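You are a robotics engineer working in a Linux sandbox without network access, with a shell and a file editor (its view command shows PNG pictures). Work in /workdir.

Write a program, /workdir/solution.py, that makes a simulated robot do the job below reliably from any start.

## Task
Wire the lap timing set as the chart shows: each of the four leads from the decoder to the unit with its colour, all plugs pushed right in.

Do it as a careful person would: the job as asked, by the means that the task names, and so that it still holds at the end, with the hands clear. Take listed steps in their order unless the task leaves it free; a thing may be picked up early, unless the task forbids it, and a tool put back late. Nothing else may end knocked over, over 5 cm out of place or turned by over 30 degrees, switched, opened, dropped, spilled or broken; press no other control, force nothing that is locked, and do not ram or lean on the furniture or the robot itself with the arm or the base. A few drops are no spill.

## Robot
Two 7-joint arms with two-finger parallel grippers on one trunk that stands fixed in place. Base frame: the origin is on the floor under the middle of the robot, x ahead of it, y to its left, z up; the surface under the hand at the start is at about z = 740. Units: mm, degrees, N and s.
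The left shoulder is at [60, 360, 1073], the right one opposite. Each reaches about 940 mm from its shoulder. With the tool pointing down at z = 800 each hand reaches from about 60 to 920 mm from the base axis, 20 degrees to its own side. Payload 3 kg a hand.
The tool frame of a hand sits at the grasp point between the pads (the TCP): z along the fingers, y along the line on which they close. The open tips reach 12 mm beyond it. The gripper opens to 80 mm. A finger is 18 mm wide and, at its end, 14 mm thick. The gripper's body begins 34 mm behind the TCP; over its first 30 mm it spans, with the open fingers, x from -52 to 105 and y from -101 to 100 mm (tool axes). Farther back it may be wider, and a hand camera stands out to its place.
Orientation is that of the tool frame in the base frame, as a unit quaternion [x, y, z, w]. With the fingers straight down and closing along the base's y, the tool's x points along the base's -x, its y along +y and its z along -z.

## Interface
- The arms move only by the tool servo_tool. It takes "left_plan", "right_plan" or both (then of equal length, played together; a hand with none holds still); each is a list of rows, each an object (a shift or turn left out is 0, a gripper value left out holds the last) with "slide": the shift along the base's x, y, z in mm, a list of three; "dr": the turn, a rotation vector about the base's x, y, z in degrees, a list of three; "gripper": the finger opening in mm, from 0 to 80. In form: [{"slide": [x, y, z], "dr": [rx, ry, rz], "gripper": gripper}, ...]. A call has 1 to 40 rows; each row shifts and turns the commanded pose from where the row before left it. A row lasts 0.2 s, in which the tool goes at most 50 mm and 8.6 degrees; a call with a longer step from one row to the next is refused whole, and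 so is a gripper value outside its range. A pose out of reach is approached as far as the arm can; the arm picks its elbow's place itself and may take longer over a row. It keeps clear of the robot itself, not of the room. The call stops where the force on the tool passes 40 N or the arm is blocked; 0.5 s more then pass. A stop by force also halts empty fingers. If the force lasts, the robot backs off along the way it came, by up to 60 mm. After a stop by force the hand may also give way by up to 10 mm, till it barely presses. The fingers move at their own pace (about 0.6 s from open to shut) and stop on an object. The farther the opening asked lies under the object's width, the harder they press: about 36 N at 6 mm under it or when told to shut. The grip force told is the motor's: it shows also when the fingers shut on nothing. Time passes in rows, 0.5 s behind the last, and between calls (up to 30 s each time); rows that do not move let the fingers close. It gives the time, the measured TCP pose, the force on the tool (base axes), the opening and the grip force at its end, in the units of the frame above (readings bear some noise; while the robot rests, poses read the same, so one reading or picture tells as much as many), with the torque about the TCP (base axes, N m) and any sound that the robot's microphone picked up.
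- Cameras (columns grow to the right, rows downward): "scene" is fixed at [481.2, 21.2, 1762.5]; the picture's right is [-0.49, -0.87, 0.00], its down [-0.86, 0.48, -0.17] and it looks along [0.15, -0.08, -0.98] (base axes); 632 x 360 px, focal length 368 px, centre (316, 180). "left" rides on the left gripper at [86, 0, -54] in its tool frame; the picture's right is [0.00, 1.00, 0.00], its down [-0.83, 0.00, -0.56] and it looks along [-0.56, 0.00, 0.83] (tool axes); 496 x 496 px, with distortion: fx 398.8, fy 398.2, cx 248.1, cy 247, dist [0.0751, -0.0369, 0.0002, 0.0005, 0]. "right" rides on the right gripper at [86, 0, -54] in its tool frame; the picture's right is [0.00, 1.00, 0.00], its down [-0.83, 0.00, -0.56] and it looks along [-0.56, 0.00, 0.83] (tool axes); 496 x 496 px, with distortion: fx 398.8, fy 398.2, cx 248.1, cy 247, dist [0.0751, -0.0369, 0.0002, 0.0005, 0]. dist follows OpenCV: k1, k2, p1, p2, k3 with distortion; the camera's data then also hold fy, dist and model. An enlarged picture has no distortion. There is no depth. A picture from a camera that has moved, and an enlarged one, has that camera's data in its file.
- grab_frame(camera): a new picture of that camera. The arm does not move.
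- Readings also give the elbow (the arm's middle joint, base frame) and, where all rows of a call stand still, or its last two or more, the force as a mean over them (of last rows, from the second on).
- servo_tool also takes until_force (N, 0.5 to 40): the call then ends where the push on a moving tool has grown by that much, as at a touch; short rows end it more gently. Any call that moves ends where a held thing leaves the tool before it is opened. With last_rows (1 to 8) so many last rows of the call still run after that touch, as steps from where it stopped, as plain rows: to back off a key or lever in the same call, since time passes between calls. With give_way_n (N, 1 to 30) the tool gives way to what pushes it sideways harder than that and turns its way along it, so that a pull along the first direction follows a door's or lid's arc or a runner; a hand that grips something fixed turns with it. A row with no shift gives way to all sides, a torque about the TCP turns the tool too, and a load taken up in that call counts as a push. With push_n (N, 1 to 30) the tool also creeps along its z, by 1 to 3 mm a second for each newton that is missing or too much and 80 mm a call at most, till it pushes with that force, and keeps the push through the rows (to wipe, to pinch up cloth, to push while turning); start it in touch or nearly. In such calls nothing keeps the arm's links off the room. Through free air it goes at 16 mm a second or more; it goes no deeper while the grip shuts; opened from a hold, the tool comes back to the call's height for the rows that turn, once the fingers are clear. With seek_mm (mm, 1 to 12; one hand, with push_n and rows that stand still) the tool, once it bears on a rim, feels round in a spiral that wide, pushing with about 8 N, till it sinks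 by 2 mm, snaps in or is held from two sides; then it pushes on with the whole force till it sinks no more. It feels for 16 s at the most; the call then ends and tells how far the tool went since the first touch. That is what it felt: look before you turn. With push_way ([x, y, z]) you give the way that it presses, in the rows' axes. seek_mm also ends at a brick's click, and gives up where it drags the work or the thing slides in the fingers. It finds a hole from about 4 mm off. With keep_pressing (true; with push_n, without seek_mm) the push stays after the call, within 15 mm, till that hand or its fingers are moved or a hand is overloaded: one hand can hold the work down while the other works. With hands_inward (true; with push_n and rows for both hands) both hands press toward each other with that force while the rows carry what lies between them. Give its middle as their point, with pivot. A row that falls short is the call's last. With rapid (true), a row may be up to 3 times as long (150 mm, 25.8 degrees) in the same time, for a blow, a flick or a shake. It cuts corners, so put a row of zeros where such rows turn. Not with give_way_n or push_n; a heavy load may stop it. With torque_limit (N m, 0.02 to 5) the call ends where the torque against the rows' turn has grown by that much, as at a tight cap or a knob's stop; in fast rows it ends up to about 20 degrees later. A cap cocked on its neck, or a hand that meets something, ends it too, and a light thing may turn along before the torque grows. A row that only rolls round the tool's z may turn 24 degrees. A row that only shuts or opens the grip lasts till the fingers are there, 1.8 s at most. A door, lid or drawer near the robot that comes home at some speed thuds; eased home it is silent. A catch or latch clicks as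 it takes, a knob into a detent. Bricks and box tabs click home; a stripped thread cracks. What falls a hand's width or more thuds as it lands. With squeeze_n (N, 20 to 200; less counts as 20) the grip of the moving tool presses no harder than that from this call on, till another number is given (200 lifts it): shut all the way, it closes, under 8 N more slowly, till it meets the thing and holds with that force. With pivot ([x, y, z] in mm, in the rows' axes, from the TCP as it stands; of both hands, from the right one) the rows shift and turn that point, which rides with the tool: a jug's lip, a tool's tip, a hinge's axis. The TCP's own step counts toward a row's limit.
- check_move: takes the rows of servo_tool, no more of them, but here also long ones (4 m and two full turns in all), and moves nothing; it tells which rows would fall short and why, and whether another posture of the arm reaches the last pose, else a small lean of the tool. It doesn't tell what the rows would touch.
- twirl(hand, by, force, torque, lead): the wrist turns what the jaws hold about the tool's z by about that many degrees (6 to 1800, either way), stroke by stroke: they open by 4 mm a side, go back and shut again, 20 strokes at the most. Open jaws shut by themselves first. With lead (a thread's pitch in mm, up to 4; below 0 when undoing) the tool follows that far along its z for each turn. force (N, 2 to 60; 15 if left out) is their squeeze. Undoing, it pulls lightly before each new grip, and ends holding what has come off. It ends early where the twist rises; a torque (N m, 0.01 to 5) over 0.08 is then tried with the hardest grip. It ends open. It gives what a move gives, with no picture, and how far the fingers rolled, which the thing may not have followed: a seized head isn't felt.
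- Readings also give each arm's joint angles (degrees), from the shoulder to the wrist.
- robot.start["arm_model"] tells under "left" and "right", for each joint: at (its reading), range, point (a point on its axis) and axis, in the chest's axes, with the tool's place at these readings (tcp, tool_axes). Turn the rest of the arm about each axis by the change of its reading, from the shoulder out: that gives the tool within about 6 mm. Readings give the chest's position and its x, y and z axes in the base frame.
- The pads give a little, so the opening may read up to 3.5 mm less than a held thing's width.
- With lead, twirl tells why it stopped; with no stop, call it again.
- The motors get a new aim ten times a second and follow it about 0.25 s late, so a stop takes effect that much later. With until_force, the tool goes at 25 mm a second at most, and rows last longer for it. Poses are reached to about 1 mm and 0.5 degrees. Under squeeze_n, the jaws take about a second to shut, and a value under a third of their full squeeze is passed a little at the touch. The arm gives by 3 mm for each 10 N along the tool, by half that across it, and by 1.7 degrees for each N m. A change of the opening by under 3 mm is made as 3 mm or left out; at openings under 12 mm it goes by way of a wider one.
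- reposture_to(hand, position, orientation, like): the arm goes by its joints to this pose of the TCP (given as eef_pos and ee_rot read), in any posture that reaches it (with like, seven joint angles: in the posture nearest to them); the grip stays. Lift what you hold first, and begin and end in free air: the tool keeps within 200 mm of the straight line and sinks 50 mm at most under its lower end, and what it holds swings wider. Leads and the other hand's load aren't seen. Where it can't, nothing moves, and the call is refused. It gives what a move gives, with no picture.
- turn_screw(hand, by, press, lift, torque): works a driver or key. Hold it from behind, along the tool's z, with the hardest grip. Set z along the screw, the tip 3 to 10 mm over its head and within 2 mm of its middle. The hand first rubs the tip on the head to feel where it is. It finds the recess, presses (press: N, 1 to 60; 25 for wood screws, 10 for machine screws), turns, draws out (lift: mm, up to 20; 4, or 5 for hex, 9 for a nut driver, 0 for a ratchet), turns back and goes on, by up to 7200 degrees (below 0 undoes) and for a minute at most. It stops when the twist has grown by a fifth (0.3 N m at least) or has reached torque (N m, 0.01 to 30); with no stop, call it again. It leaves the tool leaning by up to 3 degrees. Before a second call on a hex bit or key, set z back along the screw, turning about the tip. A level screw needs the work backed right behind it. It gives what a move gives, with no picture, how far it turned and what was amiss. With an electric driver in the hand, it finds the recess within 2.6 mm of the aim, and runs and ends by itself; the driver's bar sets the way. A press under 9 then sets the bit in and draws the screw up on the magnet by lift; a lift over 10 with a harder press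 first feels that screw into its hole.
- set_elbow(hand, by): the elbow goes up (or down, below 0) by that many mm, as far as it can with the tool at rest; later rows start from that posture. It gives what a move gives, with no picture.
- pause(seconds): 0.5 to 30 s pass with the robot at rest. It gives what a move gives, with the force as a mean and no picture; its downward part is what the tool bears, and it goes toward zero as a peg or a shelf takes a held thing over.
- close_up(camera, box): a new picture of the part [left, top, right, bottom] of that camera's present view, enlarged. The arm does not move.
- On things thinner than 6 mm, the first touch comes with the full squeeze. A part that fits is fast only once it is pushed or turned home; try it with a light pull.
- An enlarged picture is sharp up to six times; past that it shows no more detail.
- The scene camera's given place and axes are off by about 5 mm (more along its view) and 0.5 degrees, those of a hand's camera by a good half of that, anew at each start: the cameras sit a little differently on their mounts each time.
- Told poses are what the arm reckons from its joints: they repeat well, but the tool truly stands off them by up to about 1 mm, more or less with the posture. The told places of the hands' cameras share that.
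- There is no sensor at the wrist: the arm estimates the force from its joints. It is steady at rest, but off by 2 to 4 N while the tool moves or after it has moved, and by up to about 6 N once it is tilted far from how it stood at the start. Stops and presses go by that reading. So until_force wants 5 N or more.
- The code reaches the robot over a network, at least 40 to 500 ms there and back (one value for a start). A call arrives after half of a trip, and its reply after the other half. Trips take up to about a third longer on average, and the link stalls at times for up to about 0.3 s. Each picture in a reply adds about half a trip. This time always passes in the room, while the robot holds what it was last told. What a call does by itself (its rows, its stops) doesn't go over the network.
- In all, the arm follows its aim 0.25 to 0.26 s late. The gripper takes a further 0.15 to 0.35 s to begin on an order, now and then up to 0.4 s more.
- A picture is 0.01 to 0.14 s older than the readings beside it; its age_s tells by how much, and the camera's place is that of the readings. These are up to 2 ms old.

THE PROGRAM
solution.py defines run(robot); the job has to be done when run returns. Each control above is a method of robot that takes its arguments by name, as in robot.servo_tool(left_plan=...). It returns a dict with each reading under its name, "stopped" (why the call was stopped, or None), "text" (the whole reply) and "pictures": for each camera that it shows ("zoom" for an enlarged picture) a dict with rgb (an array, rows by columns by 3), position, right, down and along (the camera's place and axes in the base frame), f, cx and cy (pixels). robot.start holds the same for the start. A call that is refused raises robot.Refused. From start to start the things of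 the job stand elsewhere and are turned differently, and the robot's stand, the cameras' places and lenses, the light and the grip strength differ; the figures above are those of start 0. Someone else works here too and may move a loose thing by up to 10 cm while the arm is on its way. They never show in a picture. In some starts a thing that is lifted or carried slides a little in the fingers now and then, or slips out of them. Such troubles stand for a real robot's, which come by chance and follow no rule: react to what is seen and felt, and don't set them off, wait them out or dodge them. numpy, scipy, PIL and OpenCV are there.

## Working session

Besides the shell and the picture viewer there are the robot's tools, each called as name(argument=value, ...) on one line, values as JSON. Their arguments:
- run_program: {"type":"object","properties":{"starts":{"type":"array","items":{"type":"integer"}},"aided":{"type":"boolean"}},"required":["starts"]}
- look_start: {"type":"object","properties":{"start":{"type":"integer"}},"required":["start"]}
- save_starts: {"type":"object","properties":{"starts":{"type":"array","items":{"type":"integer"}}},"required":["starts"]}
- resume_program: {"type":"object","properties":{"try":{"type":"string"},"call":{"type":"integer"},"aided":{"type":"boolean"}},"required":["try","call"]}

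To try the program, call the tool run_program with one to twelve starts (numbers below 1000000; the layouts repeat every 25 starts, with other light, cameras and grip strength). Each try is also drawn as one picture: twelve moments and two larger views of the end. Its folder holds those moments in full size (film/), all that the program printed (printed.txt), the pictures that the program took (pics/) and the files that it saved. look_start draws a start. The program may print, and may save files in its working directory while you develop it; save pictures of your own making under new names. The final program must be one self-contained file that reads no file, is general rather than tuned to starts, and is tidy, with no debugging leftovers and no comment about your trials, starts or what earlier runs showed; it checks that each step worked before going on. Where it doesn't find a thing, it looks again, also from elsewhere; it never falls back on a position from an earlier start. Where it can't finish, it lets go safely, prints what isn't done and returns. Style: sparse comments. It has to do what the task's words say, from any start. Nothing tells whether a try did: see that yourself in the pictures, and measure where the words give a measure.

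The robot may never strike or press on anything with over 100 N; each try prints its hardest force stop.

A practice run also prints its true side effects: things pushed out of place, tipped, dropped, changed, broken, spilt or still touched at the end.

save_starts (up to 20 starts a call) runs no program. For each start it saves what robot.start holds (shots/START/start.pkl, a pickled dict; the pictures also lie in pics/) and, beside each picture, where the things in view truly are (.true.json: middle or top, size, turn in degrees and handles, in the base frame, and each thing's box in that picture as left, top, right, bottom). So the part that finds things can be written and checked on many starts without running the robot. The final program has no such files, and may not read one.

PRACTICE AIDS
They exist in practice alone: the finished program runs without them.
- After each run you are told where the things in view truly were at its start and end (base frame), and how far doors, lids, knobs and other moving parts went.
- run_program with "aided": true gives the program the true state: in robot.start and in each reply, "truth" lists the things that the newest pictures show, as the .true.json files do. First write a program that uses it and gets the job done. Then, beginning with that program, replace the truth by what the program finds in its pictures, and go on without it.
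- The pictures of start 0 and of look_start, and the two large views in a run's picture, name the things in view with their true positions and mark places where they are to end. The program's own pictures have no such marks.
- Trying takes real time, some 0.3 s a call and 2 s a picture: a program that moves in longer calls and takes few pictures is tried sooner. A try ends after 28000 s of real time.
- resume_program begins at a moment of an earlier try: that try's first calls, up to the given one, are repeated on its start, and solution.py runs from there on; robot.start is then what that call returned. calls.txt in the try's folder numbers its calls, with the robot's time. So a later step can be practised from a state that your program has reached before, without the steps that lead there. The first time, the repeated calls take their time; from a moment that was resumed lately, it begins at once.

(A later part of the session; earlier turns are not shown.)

View /workdir/v/a.png

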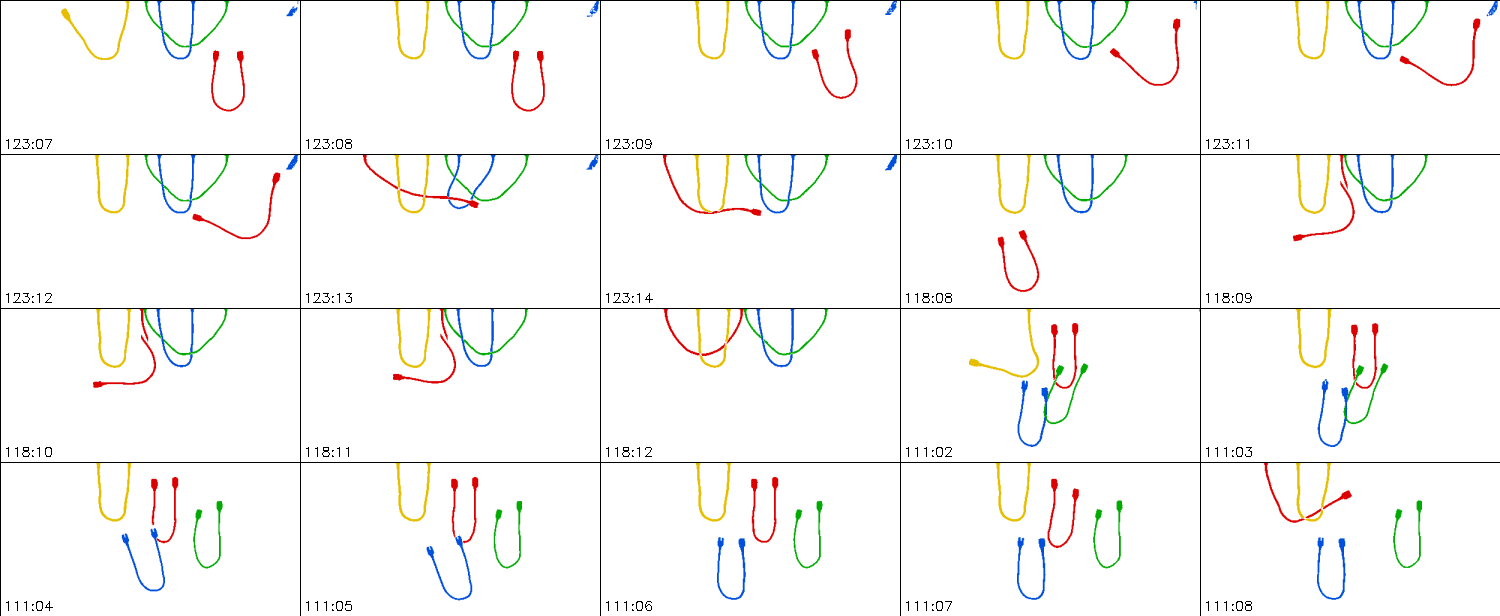

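```bash
cd /workdir; wc -l src/*.py; cat build.sh; cat src/a_head.py src/e_arm.py
```

```text
   80 src/a_head.py
  246 src/b_see.py
   69 src/c_map.py
  104 src/d_near.py
  114 src/e_arm.py
  328 src/f_plan.py
  379 src/g_job.py
 1320 total
#!/bin/bash
# build.sh [final]
cd /workdir
if [ "$1" = final ]; then cat src/[a-y]_*.py | grep -v '#dbg' > solution.py; else cat src/[a-y]_*.py dbg.py $1 > solution.py; fi
python -c "import ast;ast.parse(open('solution.py').read())" && wc -l solution.py
"""Wires the lap timing set: each lead goes from the decoder to the unit with its colour."""
import itertools
from collections import Counter
from dataclasses import dataclass, field, replace

import cv2
import numpy as np
from scipy.ndimage import gaussian_filter1d, map_coordinates
from scipy.optimize import least_squares, minimize
from scipy.sparse import csr_matrix
from scipy.sparse.csgraph import dijkstra
from scipy.spatial import cKDTree
from scipy.spatial.transform import Rotation as Rot

UP = np.array([0.0, 0.0, 1.0])
TABLE = 740.0

# The kit, in mm. A plug's frame: origin in the middle of its body, x toward the tip, z up.
HUES = {'red': (-20, 10), 'yellow': (32, 70), 'green': (105, 165), 'blue': (200, 240)}
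BODY = np.array([13.0, 8.0, 6.5])
BOOT = 10.0
TIP = {'red': 10.0, 'yellow': 14.0, 'green': 9.0, 'blue': 13.0}
HOLE = {'red': (3.3, 3.3), 'yellow': (2.2, 2.2), 'green': (6.8, 2.8), 'blue': (6.7, 4.6)}
ROUND = ('red', 'yellow')
CORD, CORD_STEP = 372.0, 4.0
LABEL_Z, SOCKET_Z = 21.0, 40.0
DECODER = (94.0, 70.0)
UNITS = {'red': (43.0, 70.0), 'yellow': (37.0, 115.0), 'green': (43.0, 70.0), 'blue': (48.0, 125.0)}

# The hand: camera axes in the tool frame, the TCP in camera axes, and the outline of a pad.
MOUNT = np.array([[0, 1, 0], [-0.827, 0, -0.5622], [-0.5622, 0, 0.827]])
TCP_IN_CAMERA = np.array([0.0, 40.8, 93.2])
PAD = np.array([[9.0, 9.2, 9.4], [5.5, 0, 12.1], [2.5, 0, 12.3], [1.7, 0, 10.3], [-3.0, 0, 12.2],
                [-6.8, 0, 11.3], [-8.8, 0, 6.0], [-5.4, 0, 1.5], [-8.9, 0, 1.4], [-9.1, 0, -5.0],
                [-8.3, 7.9, -5.5], [9.3, 7.7, -5.8], [8.7, 9.2, -5.2]])


class Mishap(Exception):
    """A step didn't work out."""


def others(colour):
    return [c for c in HUES if c != colour]


def norm(vector):
    return np.linalg.norm(vector, axis=-1)


def level(point, z):
    return np.asarray(point) * [1, 1, 0] + z * UP


def bearing(vector):
    return np.degrees(np.arctan2(vector[..., 1], vector[..., 0]))


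def wrap(angle):
    return (angle + 180.0) % 360.0 - 180.0


def heading(yaw):
    angle = np.radians(yaw)
    return np.stack([np.cos(angle), np.sin(angle), 0 * angle], axis=-1)


def turned(yaw, pitch=0.0, roll=0.0):
    """A frame turned by yaw, its x raised by pitch, rolled about that x."""
    return Rot.from_euler('ZYX', np.stack(np.broadcast_arrays(yaw, -pitch, roll), axis=-1), degrees=True)


def hand_pose(yaw, tilt):
    """Fingers down and leaning toward the heading by tilt, the camera behind them."""
    return turned(yaw, tilt) * Rot.from_quat([0, 1, 0, 0])


def hand_yaw(rotation):
    return wrap(bearing(rotation.apply([0, 1, 0])) - 90)


# ---------------------------------------------------------------- moving

ROW_S = 0.2
FAST, BRISK, SLOW, CREEP = 230.0, 150.0, 70.0, 15.0
SIDES = {'left': 1, 'right': -1}


def hand_shape(gap):
    """Points on the gripper, its camera and the wrist, in the tool frame."""
    fingers = [[x, side * (gap / 2 + y), z] for z, thick in ((12, 9), (3, 12), (-6, 14), (-20, 20), (-34, 26))
               for x in (-9, 9) for y in (0, thick / 2, thick) for side in (1, -1)]
    body = [[side * x, y, z] for x, z in ((16, -35), (21, -50), (21, -75), (21, -100))
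            for y in np.linspace(-101, 101, 21) for side in (1, -1)]
    blocks = [[x, y, z] for x, z in ((-29, -45), (-52, -45), (-52, -82), (96, -47), (76, -61), (109, -67))
              for y in np.linspace(-21, 21, 5)]
    wrist = [[*(48 * heading(a)[:2]), z] for a in range(0, 360, 30) for z in (-105, -150, -210)]
    return np.array(fingers + body + blocks + wrist, float)


def footprint(position, yaw, tilt, gap):
    """Points on the bench under and between the fingertips."""
    ahead, left = np.mgrid[-9:9:5j, -1:1:13j].reshape(2, -1)
    return position + turned(yaw).apply(np.c_[ahead + tilt / 6, left * (gap / 2 + 9), 0 * left])


def clearance(boxes, position, rotation, gap):
    """The least distance from the hand to the boxes, each (middle, half size, yaw)."""
    points = position + rotation.apply(hand_shape(gap))
    least = np.inf
    for middle, half, yaw in boxes:
        beyond = np.abs((points - middle) @ np.array([heading(yaw), heading(yaw + 90), UP]).T) - half
        least = min(least, (norm(np.maximum(beyond, 0)) + np.minimum(beyond.max(1), 0)).min())
    return least


class Hand:
    """One arm with its camera."""

    def __init__(self, robot, side):
        self.robot, self.side, self.sign = robot, side, SIDES[side]
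        self.read(robot.start)
        self.shoulder = np.add(robot.start['chest position'], robot.start['arm_model'][side]['point'][0])
        self.tcp_in_camera, self.roll, self.gains = TCP_IN_CAMERA, np.eye(3), np.ones(3)

    def read(self, reply):
        self.position = np.array(reply[f'{self.side}_eef_pos'], float)
        self.rotation = Rot.from_quat(reply[f'{self.side}_ee_rot'])
        self.force = np.array(reply[f'{self.side}_wrist_force'], float)
        self.gap = float(reply[f'{self.side}_finger_gap'])
        self.joints = reply[f'{self.side}_joint angles']
        self.shut = reply[f'{self.side}_gripper_force'] > 10

    def strain(self, position, rotation):
        """0 for an easy pose, 1 at the edge of what the arm can do with its elbow up."""
        upper, fore = 326.6, 392.8
        axis, yaw = rotation.apply(UP), hand_yaw(rotation)
        flange = position - 207 * axis - self.shoulder
        azimuth = bearing(flange)
        lean = np.arctan2((axis * heading(azimuth)).sum(-1), -axis[..., 2])
        wrist = np.stack([norm(flange[..., :2]) - 88 * np.cos(lean), flange[..., 2] - 88 * np.sin(lean)], axis=-1)
        span = norm(wrist)
        opening = np.arccos(np.clip((fore ** 2 + span ** 2 - upper ** 2) / (2 * fore * span), -1, 1))
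        bend = 78 + bearing(wrist) - np.degrees(opening + lean)
        twist = self.sign * (yaw - azimuth)
        return np.max([0 * span, (380 - span) / 120, (span - 540) / 150, -bend / 25, (-self.sign * azimuth - 35) / 25,
                       (twist - 75) / 40, (-twist - 145) / 40, (np.abs(yaw) - 140) / 30], axis=0)

    def rows(self, path, grip=None):
        """Rows from where the hand is through the path's (position, rotation, speed) points."""
        rows, position, rotation = [], self.position, self.rotation
        for goal, goal_rotation, speed in path:
            shift, swing = goal - position, hand_yaw(goal_rotation) - hand_yaw(rotation)
            lean = (turned(-swing) * goal_rotation * rotation.inv()).as_rotvec(degrees=True)
            count = int(np.ceil(max(1, norm(shift) / (speed * ROW_S), (abs(swing) + norm(lean)) / 8.5)))
            shares = np.linspace(0, 1, count + 1)
            steps = turned(shares * swing) * Rot.from_rotvec(shares[:, None] * lean, degrees=True)
            rows += [{'slide': (shift / count).tolist(), 'dr': turn.tolist()}
                     for turn in (steps[1:] * steps[:-1].inv()).as_rotvec(degrees=True)]
            position, rotation = goal, goal_rotation
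        if grip is not None:
            rows = rows or [{}]
            rows[0]['gripper'] = float(grip)
        return rows

    def square_elbow(self):
        """Undoes the drift of the upper arm, which would else swing the elbow out to the side."""
        if abs(self.joints[2]) > 25:
            facing = float(-self.sign * bearing(self.position - self.shoulder))
            try:
                self.read(self.robot.reposture_to(hand=self.side, position=self.position.tolist(),
                                                  orientation=self.rotation.as_quat().tolist(),
                                                  like=[facing, 0, 0, 107, 0, 96, facing]))
                log('reposture', self.side, self.joints, self.position)  #dbg
            except self.robot.Refused as refusal:
                print(f'The {self.side} elbow stays as it is: {refusal}')

    def view(self, picture):
        axes = np.array([picture['right'], picture['down'], picture['along']], float)
        return View(picture, self.position - self.tcp_in_camera @ axes, self.roll @ axes, self.gains)

    def picture(self):
        return self.robot.grab_frame(camera=self.side)['pictures'][self.side]

    def look(self):
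        return self.view(self.picture())

    def look_between_fingers(self):
        whole = self.robot.start['pictures'][self.side]
        left = int(whole['cx'] + whole['f'] * self.tcp_in_camera[0] / self.tcp_in_camera[2]) - 95
        bottom = whole['rgb'].shape[0]
        reply = self.robot.close_up(camera=self.side, box=[left, bottom - 190, left + 190, bottom])
        return self.view(reply['pictures']['zoom'])
```

```bash
cd /workdir; cat src/g_job.py
```

```text
# ---------------------------------------------------------------- the job

HOVER_Z, CARRY_Z = TABLE + 140, TABLE + 105
FIRM = 26.0  # N: well over what a plug needs, and under what the grip bears
GIVE = 0.3  # mm that the arm gives for each N
MAX_STEPS = 60


class Job:
    def __init__(self, robot):
        self.robot = robot
        self.hands = [Hand(robot, side) for side in SIDES]
        self.sockets, self.scene = [], None
        self.centre = np.array([760.0, 0.0, TABLE + SOCKET_Z])
        self.tries = Counter()
        self.heard = ''

    # Moving

    def play(self, plans, **options):
        """Plays each hand's rows. A stop that wasn't asked for is a mishap."""
        count = max(map(len, plans.values()))
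        self.heard = ''
        for first in range(0, count, 40):
            parts = {f'{hand.side}_plan': (rows + [{}] * count)[:count][first:first + 40]
                     for hand, rows in plans.items()}
            try:
                reply = self.robot.servo_tool(**parts, **options)
            except self.robot.Refused as refusal:
                raise Mishap(f'a move was refused: {refusal}') from None
            for hand in self.hands:
                hand.read(reply)
            self.heard += ' '.join(line for line in reply['text'].splitlines() if line.startswith('heard'))
            log_reply(self, plans, reply)  #dbg
            if reply['stopped']:
                if options:
                    return True
                raise Mishap(reply['stopped'])
        return False

    def move(self, hand, path, grip=None, **options):
        return self.play({hand: hand.rows(path, grip)}, **options)

    def shift(self, hand, by, speed=SLOW, grip=None, **options):
        return self.move(hand, [(hand.position + by, hand.rotation, speed)], grip, **options)

    def settle(self, hand, position, rotation, within=0.6):
        for _ in range(2):
            if norm(hand.position - position) > within:
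                self.move(hand, [(position + 0.35 * (hand.position - position), rotation, SLOW)])
        if norm(hand.position - position) > within + 4:
            raise Mishap(f'the {hand.side} hand fell short')

    def way_up(self, hand):
        """The path that takes a low hand clear of the bench and the units."""
        if hand.position[2] > CARRY_Z:
            return []
        away = np.array([np.clip(self.centre[0] - 150 - hand.position[0], -15, 50), 0, 0])
        return [(hand.position + 0.3 * np.minimum(away, 0) + 35 * UP, hand.rotation, 100),
                (level(hand.position + away, HOVER_Z), hand.rotation, FAST)]

    def reach(self, hand, position, rotation, grip):
        """Brings one hand over the bench, and the other out of its way."""
        other = self.hands[hand is self.hands[0]]
        aside = (np.array([500, self.centre[1] + 390 * other.sign, TABLE + 380]), hand_pose(0, -10), FAST)
        away, rows = other.rows(self.way_up(other) + [aside]), hand.rows(self.way_up(hand) + [(position, rotation, FAST)], grip)
        wait = 3 if (position[1] - self.centre[1]) * hand.sign < 0 else 0
        self.play({hand: [{}] * wait + rows, other: away})
        self.settle(hand, position, rotation, 6)

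    def spread(self, x, y, apart, height, tilt):
        """Puts the open hands side by side over the bench."""
        goals = {hand: np.array([x, y + apart * hand.sign, TABLE + height]) for hand in self.hands}
        plans = {hand: hand.rows(self.way_up(hand) + [(goal, hand_pose(0, tilt), FAST)]) for hand, goal in goals.items()}
        longest = max(map(len, plans.values()))
        for hand, rows in plans.items():
            rows[min(5, len(rows) - 1)]['gripper'] = 80.0
            rows[:0] = [{}] * (longest - len(rows))
        self.play(plans)
        for hand in self.hands:
            hand.square_elbow()

    # Looking

    def find_sockets(self):
        """Calibrates the hand cameras, and places each socket over its label."""
        labels = []
        for y, tilt in ((0, 10), (60, 5), (-100, 5), (0, 0)):
            self.spread(560, y, 170, 220, tilt)
            for hand in self.hands:
                picture = hand.picture()
                if not labels or hand.tcp_in_camera is TCP_IN_CAMERA:
                    hand.gains = white_gains(picture)
                    hand.tcp_in_camera, hand.roll = fit_mount([self.robot.start['pictures'][hand.side], picture], hand.gap)
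                labels.append(find_labels(hand.view(picture)))
            self.sockets = sockets_from(labels)
            if self.sockets:
                self.centre = np.mean([s.point for s in self.sockets if s.on_decoder], axis=0)
                log('sockets', [(s.colour, s.point, s.on_decoder) for s in self.sockets], self.sockets[0].yaw, [h.tcp_in_camera for h in self.hands])  #dbg
                return
        raise Mishap('the eight sockets were not found')

    def survey(self):
        """Looks the bench over, from elsewhere too where a plug is missing."""
        views = []
        for x, apart, height, tilt in ((500, 190, 410, -22), (570, 150, 330, -22), (480, 330, 420, -22)):
            self.spread(x, self.centre[1], apart, height, tilt)
            views += [hand.look() for hand in self.hands]
            keep_survey(self, views)  #dbg
            self.scene = read_scene(self.hands, self.sockets, views)
            log_scene(self)  #dbg
            if not self.scene.unseen():
                return

    # Taking and laying down

    def grip(self, grasp, thing):
        """Goes down round a thing and shuts the fingers."""
        hand, position, rotation = grasp.hand, grasp.position, grasp.rotation()
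        self.move(hand, [(level(position, CARRY_Z), rotation, FAST), (position + 40 * UP, rotation, BRISK),
                         (position + 16 * UP, rotation, SLOW)], grasp.gap)
        self.settle(hand, position + 16 * UP, rotation, 2)
        self.move(hand, [(position + 3 * UP, rotation, 20), (position, rotation, 6)], until_force=6)
        if hand.position[2] > position[2] + 6:
            raise Mishap(f'something is in the way of the {thing}')
        self.move(hand, [], grip=0)

    def take_cord(self, colour, grasp):
        hand = grasp.hand
        self.reach(hand, level(grasp.position, TABLE + 115), hand_pose(grasp.yaw, 0), grasp.gap)
        point = find_cord(hand.look(), colour, grasp.position, grasp.yaw)
        log('cord', point, grasp)  #dbg
        if point is None:
            raise Mishap(f'the {colour} cord has moved')
        self.grip(replace(grasp, position=level(point, grasp.position[2])), f'{colour} cord')
        if not 1 < hand.gap < 6:
            raise Mishap(f'the {colour} cord was missed')

    def look_at(self, plug, grasp):
        """A close look at a plug: its pose, and the grasp made to fit that."""
        self.reach(grasp.hand, level(plug.middle, HOVER_Z), hand_pose(grasp.yaw, -8), grasp.gap)
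        view = grasp.hand.look()
        grid = bench_grid(plug.middle - 40, plug.middle + 40, TABLE + 10)
        found = find_plugs(view, plug.colour, grid, grid[..., 0] < self.centre[0] - 3, (0.0, 90.0))
        seen = min(found, key=lambda p: norm(p.middle - plug.middle), default=None)
        log('seen', seen)  #dbg
        if seen is None or norm(seen.middle - plug.middle) > 12 or abs(wrap(seen.yaw - plug.yaw)) > 25:
            raise Mishap(f'the {plug.colour} plug has moved')
        turn = wrap(seen.yaw - plug.yaw)
        position = level(seen.middle + turned(turn).apply(grasp.position - plug.middle), grasp.position[2])
        pads = footprint(position, grasp.yaw + turn, grasp.tilt, grasp.gap)
        if Map([view], plug.middle - 60, plug.middle + 60).room(pads, others(plug.colour)).min() < 3:
            position = level(position, TABLE + 19)
        return seen, replace(grasp, position=position, yaw=grasp.yaw + turn)

    def take_plug(self, plug, grasp):
        log('grasp', grasp)  #dbg
        self.grip(grasp, f'{plug.colour} plug')
        if not 11 < grasp.hand.gap < 2 * BODY[1] + 0.8:
            raise Mishap(f'the {plug.colour} plug did not sit square in the fingers')

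    def lay_down(self, hand, position, rotation, lift):
        """Carries what the hand holds to a place, that much above it, then lowers it and lets go."""
        high = max(hand.position[2], position[2] + lift)
        self.move(hand, [(level(hand.position, high), hand.rotation, SLOW), (level(position, high), rotation, 100),
                         (position + 12 * UP, rotation, SLOW)])
        self.move(hand, [(position, rotation, CREEP)], until_force=6)
        self.move(hand, [], grip=max(hand.gap + 9, CORD_GAP))

    def release(self):
        """Lays down whatever a hand still holds."""
        for hand in self.hands:
            if hand.shut and hand.gap > 1 and hand.position[2] > TABLE + 25:
                self.shift(hand, [min(0, self.centre[0] - 110 - hand.position[0]), 0, 0], until_force=35)
                self.lay_down(hand, level(hand.position, TABLE + 17), hand_pose(hand_yaw(hand.rotation), 10), 0)
            elif hand.shut:
                self.move(hand, [], grip=max(hand.gap + 9, CORD_GAP))

    # Making room

    def tow(self, tow):
        """Moves a loose lead by its bend, its plugs trailing or hanging."""
        hand = tow.grasp.hand
        log('== tow', tow.colour, hand.side, tow.grasp.position, tow.end, tow.end_axis, tow.slope)  #dbg
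        self.take_cord(tow.colour, tow.grasp)
        foot, ahead = level(hand.position, TABLE + 13), heading(tow.end_axis)
        up = [tow.pose(foot, tow.axis, share * tow.slope, False) for share in (0.4, 0.7, 1)]
        down = [tow.pose(tow.end + 3 * UP + 25 * share * ahead, tow.end_axis, share * tow.slope)
                for share in (1, 0.8, 0.6, 0.4, 0.2, 0)]
        gentle = 40 if tow.slope == LIFTED else 100
        self.move(hand, [(*pose, speed) for pose, speed in zip(up + down[:1], (100, 100, gentle, 100))])
        if tow.slope == LIFTED:
            self.robot.pause(seconds=4)  # till the plugs have stopped swinging
        self.move(hand, [(*pose, speed) for pose, speed in zip(down[1:], (gentle, SLOW, 100, 100, 100))])
        if hand.gap < 1:
            raise Mishap(f'the {tow.colour} cord slipped out')
        self.move(hand, [], grip=CORD_GAP)

    def relay(self, plug, socket, last):
        """Moves one plug to where it can be taken for its socket."""
        goal = self.scene.resting_place(plug, socket, last)
        way = self.scene.relay(plug, goal)
        log('== relay', plug, goal, last, way)  #dbg
        if way is None:
            raise Mishap(f'there is no room to take the {plug.colour} plug')
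        grasp, release, on_body = way
        if on_body:
            self.take_plug(*self.look_at(plug, grasp))
        else:
            self.take_cord(plug.colour, grasp)
        self.lay_down(grasp.hand, release.position, release.rotation(), 35 if on_body else 15)

    # Plugging in

    def seat(self, plug, socket, grasp):
        """Takes a plug and pushes it into its socket; where that fails, lays it down again."""
        hand, lead = grasp.hand, self.scene.leads[plug.colour]
        log('== seat', plug, socket, socket.point, hand.side)  #dbg
        seen, grasp = self.look_at(plug, grasp)
        self.take_plug(seen, grasp)
        gap, rotation = hand.gap, hand_pose(socket.yaw, grasp.tilt)
        middle = hand.rotation.inv().apply(seen.middle - hand.position) * [1, 0, 1]
        before = socket.point - (16 + BODY[0] + TIP[plug.colour]) * socket.inward - rotation.apply(middle)
        slack = lead.far_end(plug) - hand.position
        lifted = level(hand.position + slack / norm(slack) * np.clip(norm(slack) - 0.8 * CORD, 0, 40), CARRY_Z)
        self.move(hand, [(hand.position + 12 * UP, hand.rotation, SLOW), (lifted, hand.rotation, BRISK),
                         (level(before - 15 * socket.inward, CARRY_Z), rotation, BRISK),
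                         (before + 10 * UP, rotation, BRISK), (before - 11.5 * UP, rotation, SLOW)])
        if hand.gap < gap - 5:
            raise Mishap(f'the {plug.colour} plug slipped out')
        if plug.colour in ROUND or hand.gap > 14:
            aim = self.aim(hand, socket, hand.position + hand.rotation.apply(middle), 90 * (hand.gap < 14))
            if aim and self.insert(hand, socket, *aim):
                self.tries[plug.colour] = self.tries[socket] = 0
                return
        self.shift(hand, -25 * socket.inward)
        goal = self.scene.resting_place(plug, socket, False, socket.point - 90 * socket.inward)
        log('put down', goal)  #dbg
        self.lay_down(hand, level(goal.middle, TABLE + 19), hand_pose(goal.yaw / 2, 20), 45)
        raise Mishap(f'the plug did not enter the {socket}')

    def aim(self, hand, socket, middle, roll):
        """Looks at the held plug and its socket: the hand's pose where they touch, or None if the plug sits askew."""
        view = hand.look_between_fingers()
        mouth, clear = fit_socket(view, socket)
        rise, pitch = fit_held(view, socket, middle, roll)
        log('held', rise, pitch, 'socket', mouth - socket.point, clear)  #dbg
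        if clear > 0.5:
            socket.point = mouth
        if abs(pitch) > 15:
            return None
        tip = middle + rise * UP + turned(socket.yaw, pitch).apply([BODY[0] + TIP[socket.colour], 0, 0])
        rotation = hand_pose(socket.yaw, socket.lean()[0] - min(pitch, 0))
        return socket.point - (rotation * hand.rotation.inv()).apply(tip - hand.position), rotation

    def insert(self, hand, socket, touch, rotation):
        """Pushes the held plug in and lets go. False if it doesn't enter."""
        def entered():
            return socket.home or (hand.position - touch) @ socket.inward > max(5, TIP[socket.colour] - 7)

        self.move(hand, [(touch - 6 * socket.inward, rotation, SLOW)])
        self.settle(hand, touch - 6 * socket.inward, rotation)
        rest = hand.force
        log('touch at', touch)  #dbg
        self.push(hand, socket, rest, 5)
        if not entered():
            self.ease(hand, socket, rest, 0)
            self.play({hand: [{}] * 3}, push_n=20, seek_mm=5, push_way=socket.inward.tolist())
            socket.home = self.clicked()
            self.push(hand, socket, rest)
        log('depth', (hand.position - touch) @ socket.inward, 'home', socket.home)  #dbg
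        socket.filled = entered()
        if socket.filled:
            self.let_go(hand, socket, rest)
        return socket.filled

    def push(self, hand, socket, rest, free=0):
        """Pushes the held plug on till it bears firmly, giving way sideways; rest is the force with no load."""
        for _ in range(10):
            load = hand.force - rest
            ahead = load @ socket.inward
            if -ahead > FIRM - 4:
                return
            stroke = (free + GIVE * (FIRM + ahead)) * socket.inward + GIVE / 2 * (load - ahead * socket.inward)
            stopped = self.shift(hand, stroke, CREEP, until_force=FIRM + 5)
            socket.home, free = socket.home or self.clicked(), 0
            if stopped:
                return

    def clicked(self):
        return 'snap' in self.heard or 'click' in self.heard

    def ease(self, hand, socket, rest, left):
        """Draws back till the push has fallen to what is to be left."""
        excess = (rest - hand.force) @ socket.inward - left
        if excess > 3:
            self.shift(hand, -GIVE * excess * socket.inward)

    def let_go(self, hand, socket, rest):
        self.ease(hand, socket, rest, 10)
        self.move(hand, [], grip=25)

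    def press_home(self, socket):
        """Takes a plug that sits in its socket and pushes it in as far as it goes."""
        tilt, back = socket.lean()
        rotation, position = hand_pose(socket.yaw, tilt), socket.seat() - (back + 3) * socket.inward + 9 * UP
        hand = min(self.hands, key=lambda h: h.strain(position, rotation) + norm(h.shoulder - position) / 1000)
        log('== press', socket, hand.side)  #dbg
        self.reach(hand, level(position, CARRY_Z + 5), rotation, 25)
        self.grip(Grasp(hand, position, socket.yaw, tilt, 25), f'plug in the {socket}')
        if hand.gap < 11:
            socket.filled = socket.home = socket.firm = False
            raise Mishap(f'there is no plug in the {socket}')
        rest = hand.force
        self.push(hand, socket, rest)
        socket.firm = socket.home
        self.let_go(hand, socket, rest)

    # Deciding

    def step(self):
        """Does the next thing that the scene calls for. False if nothing is left that can be done."""
        scene, tries = self.scene, self.tries
        todo = [c for c, lead in scene.leads.items() if lead.plugs]
        loose = [s for s in self.sockets if s.filled and tries[s] < 4 and not (s.shown and (s.home if todo else s.firm))]
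        for socket in sorted(loose, key=lambda s: s.point[1]):
            tries[socket] += 1
            self.press_home(socket)
        if loose or not todo:
            return bool(loose)
        for socket in self.sockets:
            socket.firm = False
        todo = [c for c in todo if tries[c] < 7] or todo
        lead, tow = scene.plan(todo, [c for c in todo if tries['tow', c] < 3])
        if tow:
            tries['tow', tow.colour] += 1
            self.tow(tow)
            return True
        tries[lead.colour] += 1
        scene.doubt = np.clip(0.5 * (tries[lead.colour] - 3), 0, 2)
        plug, socket = scene.first_move(lead)
        for second in lead.plugs:
            goal = lead.sockets[socket is lead.sockets[0]]
            if second is not plug and tries[lead.colour] < 3 and not scene.takes_later(second, goal, second.middle):
                self.relay(second, goal, True)
                return True
        grasp = scene.grasp(plug, socket)
        if grasp and tries[lead.colour] % 4:
            self.seat(plug, socket, grasp)
        else:
            self.relay(plug, socket, False)
        return True

    def run(self):
        self.find_sockets()
        for _ in range(MAX_STEPS):
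            try:
                self.release()
                self.survey()
                if not self.step():
                    return
            except Mishap as mishap:
                log('!! MISHAP', mishap)  #dbg
                print(f'Trying again: {mishap}.')


def run(robot):
    job = Job(robot)
    try:
        job.run()
        job.release()
        job.spread(500, job.centre[1], 190, 410, -22)
    except Mishap as mishap:
        print(f'Stopped: {mishap}.')
    left = [str(socket) for socket in job.sockets if not socket.firm]
    if left or not job.sockets:
        print('Not done:', ', '.join(left) or 'no lead is wired')
    else:
        print('All four leads are wired and pushed home.')
```

```bash
cd /workdir; cat src/f_plan.py
```

```text
# ---------------------------------------------------------------- planning

PLUG_GAP, CORD_GAP = 27.0, 16.0
DRAGGED, LIFTED = 45.0, 85.0
RANDOM = np.random.default_rng(0)

# A lead laid down by its bend: (ahead, left, room wanted) of points on it, the plugs last.
LAID = np.array([(0, 0, 18)] + [(ahead, side * 36, 18 if ahead < 160 else 36)
                                for ahead in (25, 50, 75, 100, 125, 150, 175, 220, 197) for side in (1, -1)])


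def natural_yaw(point, far_end):
    """The yaw that the stiff cord gives a plug at this point, with the other plug facing the units."""
    off = point - far_end
    return np.sign(off[..., 1]) * np.maximum(0.19 * np.abs(off[..., 1]) - 0.27 * off[..., 0] - 15, 0)


@dataclass(eq=False)
class Lead:
    """Its sockets and its loose plugs, each from left to right; under holds the colours that lie on it."""
    colour: str
    sockets: list
    plugs: list
    cord: np.ndarray
    under: set = field(default_factory=set)

    def empty_sockets(self):
        return [s for s in self.sockets if not s.filled]

    def middles(self):
        return np.array([plug.middle for plug in self.plugs]).reshape(-1, 3)

    def upside_down(self):
        return len(self.plugs) == 2 and all(plug.roll for plug in self.plugs)

    def outline(self):
        return np.vstack([self.cord] + [p.middle + s * heading(p.yaw) for p in self.plugs for s in (-10, 5, 20)])

    def far_end(self, plug):
        """Where the lead's other plug is."""
        ends = [p.middle for p in self.plugs if p is not plug] + [s.seat() for s in self.sockets if s.filled]
        return ends[0] if ends else plug.middle - 0.5 * CORD * heading(plug.yaw)

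    def cord_behind(self, plug, distance):
        """The point that far behind a plug's boot, and the cord's direction there."""
        cord = self.cord[::1 if plug is self.plugs[0] else -1]
        k = min(round(distance / CORD_STEP), len(cord) - 3)
        return cord[k], bearing(cord[k - 2] - cord[k + 2])

    def loop(self):
        """Where the cord lies once it is wired."""
        left, right = (s.point for s in self.sockets)
        angle = np.linspace(0.01, 3.13, 40)[:, None]
        depth = (225 - 0.28 * norm(left - right)) * np.sin(angle) ** 0.8
        return (left + right) / 2 + np.cos(angle) * (left - right) / 2 - depth * self.sockets[0].inward

    def threat(self, plugs):
        """How much wiring this lead would cover or sweep loose plugs at these places."""
        loop = self.loop()
        covered = outside(loop, plugs).min(-1) < 30
        return 4 * covered + 1.5 * (outside(np.vstack([loop, self.cord]), plugs).min(-1) < 15)


@dataclass
class Grasp:
    """A pose of a hand round a plug or cord."""
    hand: Hand
    position: np.ndarray
    yaw: float
    tilt: float
    gap: float
    cost: float = 0.0

    def rotation(self):
        return hand_pose(self.yaw, self.tilt)


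@dataclass
class Tow:
    """Moves a lead by its bend to end. axis and end_axis run from the bend to the plugs; spin 180 turns it over."""
    colour: str
    grasp: Grasp
    leg: float
    axis: float
    spin: float
    end: np.ndarray = None
    end_axis: float = None
    slope: float = None

    def pose(self, foot, axis, slope, laying=True):
        """The hand's pose with the bend raised from foot by slope, on the way down or up."""
        advance, spin = (1.0, self.spin) if laying else (0.6, 0.0)
        angle = np.radians(slope)[..., None]
        lift = np.sin(angle) + 0.25 * np.maximum(angle - 1, 0)
        place = foot + (self.leg + 30) * (advance * (1 - np.cos(angle)) * heading(axis) + lift * UP)
        return place, turned(axis, -np.minimum(slope, 45) / 2) * hand_pose(self.grasp.yaw - self.axis + spin, 0)


class Scene:
    """The leads and sockets at one moment, and what can be done with them."""

    def __init__(self, hands, sockets, leads, bench):
        self.hands, self.sockets, self.leads, self.map = hands, sockets, leads, bench
        self.centre = np.mean([s.point for s in sockets if s.on_decoder], axis=0)
        self.housings = [(self.centre, *DECODER)] + [(s.point, *UNITS[s.colour]) for s in sockets if not s.on_decoder]
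        self.doubt = 0.0
        depth, side, self.axes = np.mgrid[-454:-320:22, -500:441:20, -30:31:15].reshape(3, -1)
        self.bends = level(self.centre, TABLE + 13) + np.c_[depth, side, 0 * depth]
        self.spots = (self.bends[:, None] + LAID[:, :1] * heading(self.axes)[:, None]
                      + LAID[:, 1:2] * heading(self.axes + 90)[:, None])

    def unseen(self):
        """How many plugs are neither in a socket nor found on the bench."""
        return sum(len(lead.empty_sockets()) - len(lead.plugs) for lead in self.leads.values())

    # Grasps

    def boxes(self, without=None):
        """What the hand must keep clear of."""
        yaw = self.sockets[0].yaw
        boxes = [(level(p + 60 * heading(yaw), TABLE), [60, half, high], yaw) for p, half, high in self.housings]
        boxes += [(level(s.point - 17 * s.inward, TABLE), [17, BODY[1], SOCKET_Z + BODY[2]], yaw)
                  for s in self.sockets if s.filled]
        return boxes + [(p.middle, BODY, p.yaw) for lead in self.leads.values() for p in lead.plugs
                        if p is not without]

    def rate(self, grasp, colour, boxes):
        """Notes and gives how awkward a grasp is; inf if it can't be made."""
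        strain, grasp.cost = grasp.hand.strain(grasp.position, grasp.rotation()), np.inf
        room = clearance(boxes, grasp.position, grasp.rotation(), grasp.gap) if strain <= 1 else 0
        if room >= 2.5:
            pads = footprint(grasp.position, grasp.yaw, grasp.tilt, grasp.gap)
            cords = [self.map.room(pads, [c]).min() for c in others(colour)]
            raised = [any(s.filled for s in self.leads[c].sockets) for c in others(colour)]
            grasp.cost = (strain + max(0, 9 - room) / 6 + self.doubt * RANDOM.random()
                          + sum((3 if up else 1) * (mm < 4) for mm, up in zip(cords, raised)))
        return grasp.cost

    def grasp(self, plug, socket, moved=None):
        """The best grasp that can also put the plug home, or None; moved is where it will lie, if elsewhere."""
        boxes, seen = self.boxes(without=plug), moved or plug
        tilt, back = socket.lean()
        position = level(seen.middle - back * heading(seen.yaw), TABLE + 16.4)
        found = []
        for hand in self.hands:
            strain = hand.strain(socket.seat() - back * socket.inward + 9 * UP, hand_pose(socket.yaw, tilt))
            for offset in (0, 10, -10, 20, -20) if strain <= 1 else ():
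                grasp = Grasp(hand, position, wrap(seen.yaw + offset), tilt, PLUG_GAP + abs(offset) / 4)
                if self.rate(grasp, plug.colour, boxes) < 3 + self.doubt:
                    found.append(replace(grasp, cost=grasp.cost + strain / 2 + abs(offset) / 20))
        return min(found, key=lambda g: g.cost, default=None)

    # Moving one plug

    def first_move(self, lead):
        """The plug and socket to join next, such that the lead's legs don't cross."""
        if len(lead.plugs) == 1:
            return lead.plugs[0], min(lead.empty_sockets(), key=lambda s: norm(s.point - lead.plugs[0].middle))

        def cost(k):
            plug, other, socket = lead.plugs[k], lead.plugs[1 - k], lead.sockets[k]
            crossing = max(0, 35 - (socket.point[1] - other.middle[1]) * (1 - 2 * k))
            return abs(socket.point[1] - plug.middle[1]) + 10 * crossing

        k = min((0, 1), key=cost)
        return lead.plugs[k], lead.sockets[k]

    def takes_later(self, plug, socket, place):
        """Whether a plug at this place could be taken once the lead's other plug is seated."""
        other = next(s for s in self.leads[plug.colour].sockets if s is not socket)
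        yaw = natural_yaw(place, other.seat())
        return self.grasp(plug, socket, Plug(plug.colour, place + [abs(yaw) / 6, 0, 0], yaw)) is not None

    def resting_place(self, plug, socket, last, near=None):
        """A free place for a plug, from which it can be seated; last if its lead's other plug goes in before it."""
        lead = self.leads[plug.colour]
        shifts = np.mgrid[-180:181:12, -180:181:12, 0:1].reshape(3, -1).T
        shifts = shifts[norm(shifts) > (20 if near is None else -1)]
        goals = level(plug.middle if near is None else near, TABLE + BODY[2]) + shifts
        way = goals[:, None] - np.linspace(0, 1, 8)[:, None] * shifts[:, None]
        rest, anchor = others(plug.colour), lead.far_end(plug)
        yaws, span = natural_yaw(goals, anchor), norm(goals - anchor)
        side = (goals - anchor)[:, 1] * (1 if socket is lead.sockets[0] else -1)
        cost = (norm(shifts) + 0.7 * np.abs(yaws) + 60 * self.doubt * RANDOM.random(len(goals))
                + 6 * np.maximum(34 - self.map.room(goals, rest), 0) + np.maximum(10 - self.map.room(way, rest), 0).sum(1)
                + 9 * np.maximum(span - CORD, 0) + 5 * np.maximum(55 - side, 0)
                + 20 * np.maximum(goals[:, 0] - self.centre[0] + 75, 0))
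        for k in np.argsort(cost)[:150]:
            goal = Plug(plug.colour, goals[k], yaws[k])
            if self.grasp(plug, socket, goal) and (not last or self.takes_later(plug, socket, goals[k] + [8, 0, 0])):
                return goal
        return Plug(plug.colour, goals[cost.argmin()], yaws[cost.argmin()])

    def relay(self, plug, goal):
        """How to carry a plug to the goal by its body or its cord: (grasp, release, on the body), or None."""
        lead, boxes = self.leads[plug.colour], self.boxes(without=plug)
        holds = [(plug.middle, plug.yaw, 0.0)]
        holds += [(*lead.cord_behind(plug, mm), BODY[0] + BOOT + mm) for mm in (16, 40, 64, 92) if len(lead.cord) > 30]
        found = []
        for (point, along, behind), hand, tilt, flip, offset in itertools.product(
                holds, self.hands, (0, 25), (0, 180), (0, 22, -22, 45, -45)):
            height = TABLE + (13 if behind else 15) + tilt / 25
            gap = (CORD_GAP if behind else PLUG_GAP) + abs(offset) / 3.5
            yaw = wrap(along + flip + offset)
            grasp = Grasp(hand, level(point, height), yaw, tilt, gap)
            if self.rate(grasp, plug.colour, boxes) == np.inf:
                continue
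            turn = wrap(goal.yaw + flip - yaw)
            for share in (1, 0.6, 0.2):
                end = yaw + share * turn
                place = goal.middle - behind * heading(end + flip)
                release = Grasp(hand, level(place, height + 1), end, tilt, PLUG_GAP - 3)
                if abs(end) < 170 and self.rate(release, plug.colour, boxes) < np.inf:
                    cost = grasp.cost + release.cost / 3 + (abs(offset) + (1 - share) * abs(turn) + behind) / 45
                    found.append((cost, grasp, release, not behind))
                    break
        return min(found, key=lambda f: f[0])[1:] if found else None

    # Moving a whole lead, and the order of work

    def tows(self, lead):
        """Each way to hold the lead near its bend, with what it costs to bring it to each spot that way."""
        cord, boxes = lead.cord, self.boxes()
        along = np.arange(len(cord)) * CORD_STEP
        legs = np.minimum(along, along[-1] - along)
        tangents = np.gradient(gaussian_filter1d(cord, 1.5, axis=0, mode='nearest'), axis=0)
        found = []
        for k, hand, flip in itertools.product(np.flatnonzero(legs > 125)[::2], self.hands, (0, 180)):
            grasp = Grasp(hand, level(cord[k], TABLE + 13), wrap(bearing(tangents[k]) + flip), 0, CORD_GAP)
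            if self.rate(grasp, lead.colour, boxes) == np.inf:
                continue
            tow = Tow(lead.colour, grasp, legs[k], bearing((cord[0] + cord[-1]) / 2 - cord[k]), 180 * lead.upside_down())
            shifts = self.bends - grasp.position
            askew = wrap(tow.axis - bearing(-shifts))
            trailing = bearing(-shifts) + askew * np.exp(-norm(shifts) / 150)
            dragged = (np.abs(askew) < 50) & (np.abs(wrap(self.axes - trailing)) < 13) & (tow.spin == 0)
            slopes = np.where(dragged, DRAGGED, LIFTED)
            poses = [tow.pose(self.bends, self.axes, 0 * slopes), tow.pose(self.bends, self.axes, slopes),
                     tow.pose(grasp.position, tow.axis + 0 * slopes, slopes, False)]
            strain = np.max([hand.strain(*pose) for pose in poses], axis=0)
            able = (strain <= 1) & (~dragged | (np.abs(grasp.yaw + wrap(self.axes - tow.axis)) < 170))
            cost = grasp.cost + (legs.max() - legs[k]) / 40 + strain / 3 + 0.6 * ~dragged + norm(shifts) / 1000
            found.append((tow, slopes, np.where(able, cost, np.inf)))
        return found

    def best_tow(self, lead, ways, state, before):
        """The price of the best tow and the lead after it; the leads in before are wired first."""
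        around = cKDTree(np.vstack([o.outline()[:, :2] for c, o in state.items() if c != lead.colour] + [[0, 0]]))
        crowding = np.maximum(LAID[:, 2] - around.query(self.spots[..., :2], distance_upper_bound=40)[0], 0)
        plugs = self.spots[:, -2:]
        off = plugs.mean(1) - np.mean([s.point - 170 * s.inward for s in lead.sockets], axis=0)
        prices = (1.2 + 3 * sum(bool(state[c].plugs) for c in lead.under) + crowding.max(1) / 5 + crowding.sum(1) / 50
                  + norm(off[:, :2]) / 400 + np.abs(self.axes) / 100 + sum(o.threat(plugs) for o in before))
        prices = prices + np.array([costs for _, _, costs in ways])
        way, k = np.unravel_index(prices.argmin(), prices.shape)
        tow = replace(ways[way][0], end=self.bends[k], end_axis=self.axes[k], slope=ways[way][1][k])
        laid = Lead(lead.colour, lead.sockets, [Plug(lead.colour, p, self.axes[k]) for p in plugs[k]], self.spots[k])
        return prices[way, k], tow, laid

    def rehearse(self, order, ways):
        """What wiring the leads in this order would cost, and the tow to begin with, if any."""
        state, ways, total, first = dict(self.leads), dict(ways), 0.0, None
        for k, colour in enumerate(order):
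            for later in sorted(order[k + 1:], key=lambda c: len(state[c].under)):
                cost = state[colour].threat(state[later].middles()) + 3 * (later in state[colour].under)
                if cost > 1.5 and ways.get(later):
                    before = [state[c] for c in order[k:order.index(later)]]
                    price, tow, laid = self.best_tow(state[later], ways[later], state, before)
                    if price < cost:
                        cost, first = price, first or (tow if k == 0 else None)
                        state = {c: replace(lead, under=lead.under - {later}) for c, lead in state.items()}
                        state[later], ways[later] = laid, None
                total += cost + 2 * (len(state[later].plugs) == 1)
            state[colour] = Lead(colour, state[colour].sockets, [], state[colour].loop())
        return total, first

    def plan(self, todo, towable):
        """Which of the colours to wire next, and the tow to make before that, or None."""
        ways = {c: self.tows(self.leads[c]) for c in todo if c in towable and len(self.leads[c].plugs) == 2}
        plans = {order: self.rehearse(order, ways) for order in itertools.permutations(todo)}
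        order = min(plans, key=lambda o: plans[o][0])
        log('plan', [(''.join(c[0] for c in o), round(float(plans[o][0]), 1), plans[o][1] and plans[o][1].colour[0]) for o in sorted(plans, key=lambda o: plans[o][0])[:5]])  #dbg
        lead, tow = self.leads[order[0]], plans[order][1]
        if not tow and lead.upside_down() and ways.get(lead.colour):
            price, tow, _ = self.best_tow(lead, ways[lead.colour], self.leads, [])
            tow = tow if price < np.inf else None
        return lead, tow


def read_scene(hands, sockets, views):
    """Notes which sockets are filled, and finds the loose plugs and the cords; the first two views are the best."""
    centre = np.mean([s.point for s in sockets if s.on_decoder], axis=0)
    low, high = (250, centre[1] - 600), (centre[0] - 3, centre[1] + 560)
    bench, grid = Map(views[:2], low, high), bench_grid(low, high, TABLE + 10)
    sides = [v.shows(grid) & ((grid[..., 1] - centre[1]) * np.sign(v.position[1] - centre[1]) > -45) for v in views]

    def nearest_view(point):
        return min(views[:2], key=lambda v: abs(v.position[1] - point[1]))

    def on_map(point):
        view = nearest_view(point)
        return view.meet(view.project(point), UP * (TABLE + 3))

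    leads = {}
    for colour in HUES:
        found = [(plug.misfit + 0.05 * (view is not nearest_view(plug.middle)), plug)
                 for view, side in zip(views, sides) for plug in find_plugs(view, colour, grid, side)]
        plugs = []
        for _, plug in sorted(found, key=lambda f: f[0]):
            if plug.middle[0] < centre[0] - 12 and all(norm(plug.middle - p.middle) > 13 for p in plugs):
                plugs.append(plug)
        pair = [s for s in sockets if s.colour == colour]
        for socket in pair:
            missing = len(plugs) + sum(s.filled for s in pair) < 2
            socket.shown = socket.shows_plug(nearest_view(socket.point))
            socket.filled |= missing and socket.shown
        plugs = plugs[:sum(not s.filled for s in pair)]
        ends = [p.boot() for p in plugs] + [on_map(s.point - 45 * s.inward) for s in pair if s.filled]
        cord = bench.trace(colour, *ends) if len(ends) == 2 else np.reshape(ends, (-1, 3))
        if len(plugs) == 2:
            bend = cord[len(cord) // 2]
            if np.cross(plugs[0].middle - bend, plugs[1].middle - bend)[2] > 0:
                plugs, cord = plugs[::-1], cord[::-1]
        leads[colour] = Lead(colour, pair, plugs, cord)
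    hidden = {c: bench.hidden_by(c, lead.cord) for c, lead in leads.items() if len(lead.cord) > 1}
    for colour, covers in hidden.items():
        leads[colour].under = {c for c, mm in covers.items() if mm >= max(2, 0.4 * hidden.get(c, {}).get(colour, 0))}
    return Scene(hands, sockets, leads, bench)
```

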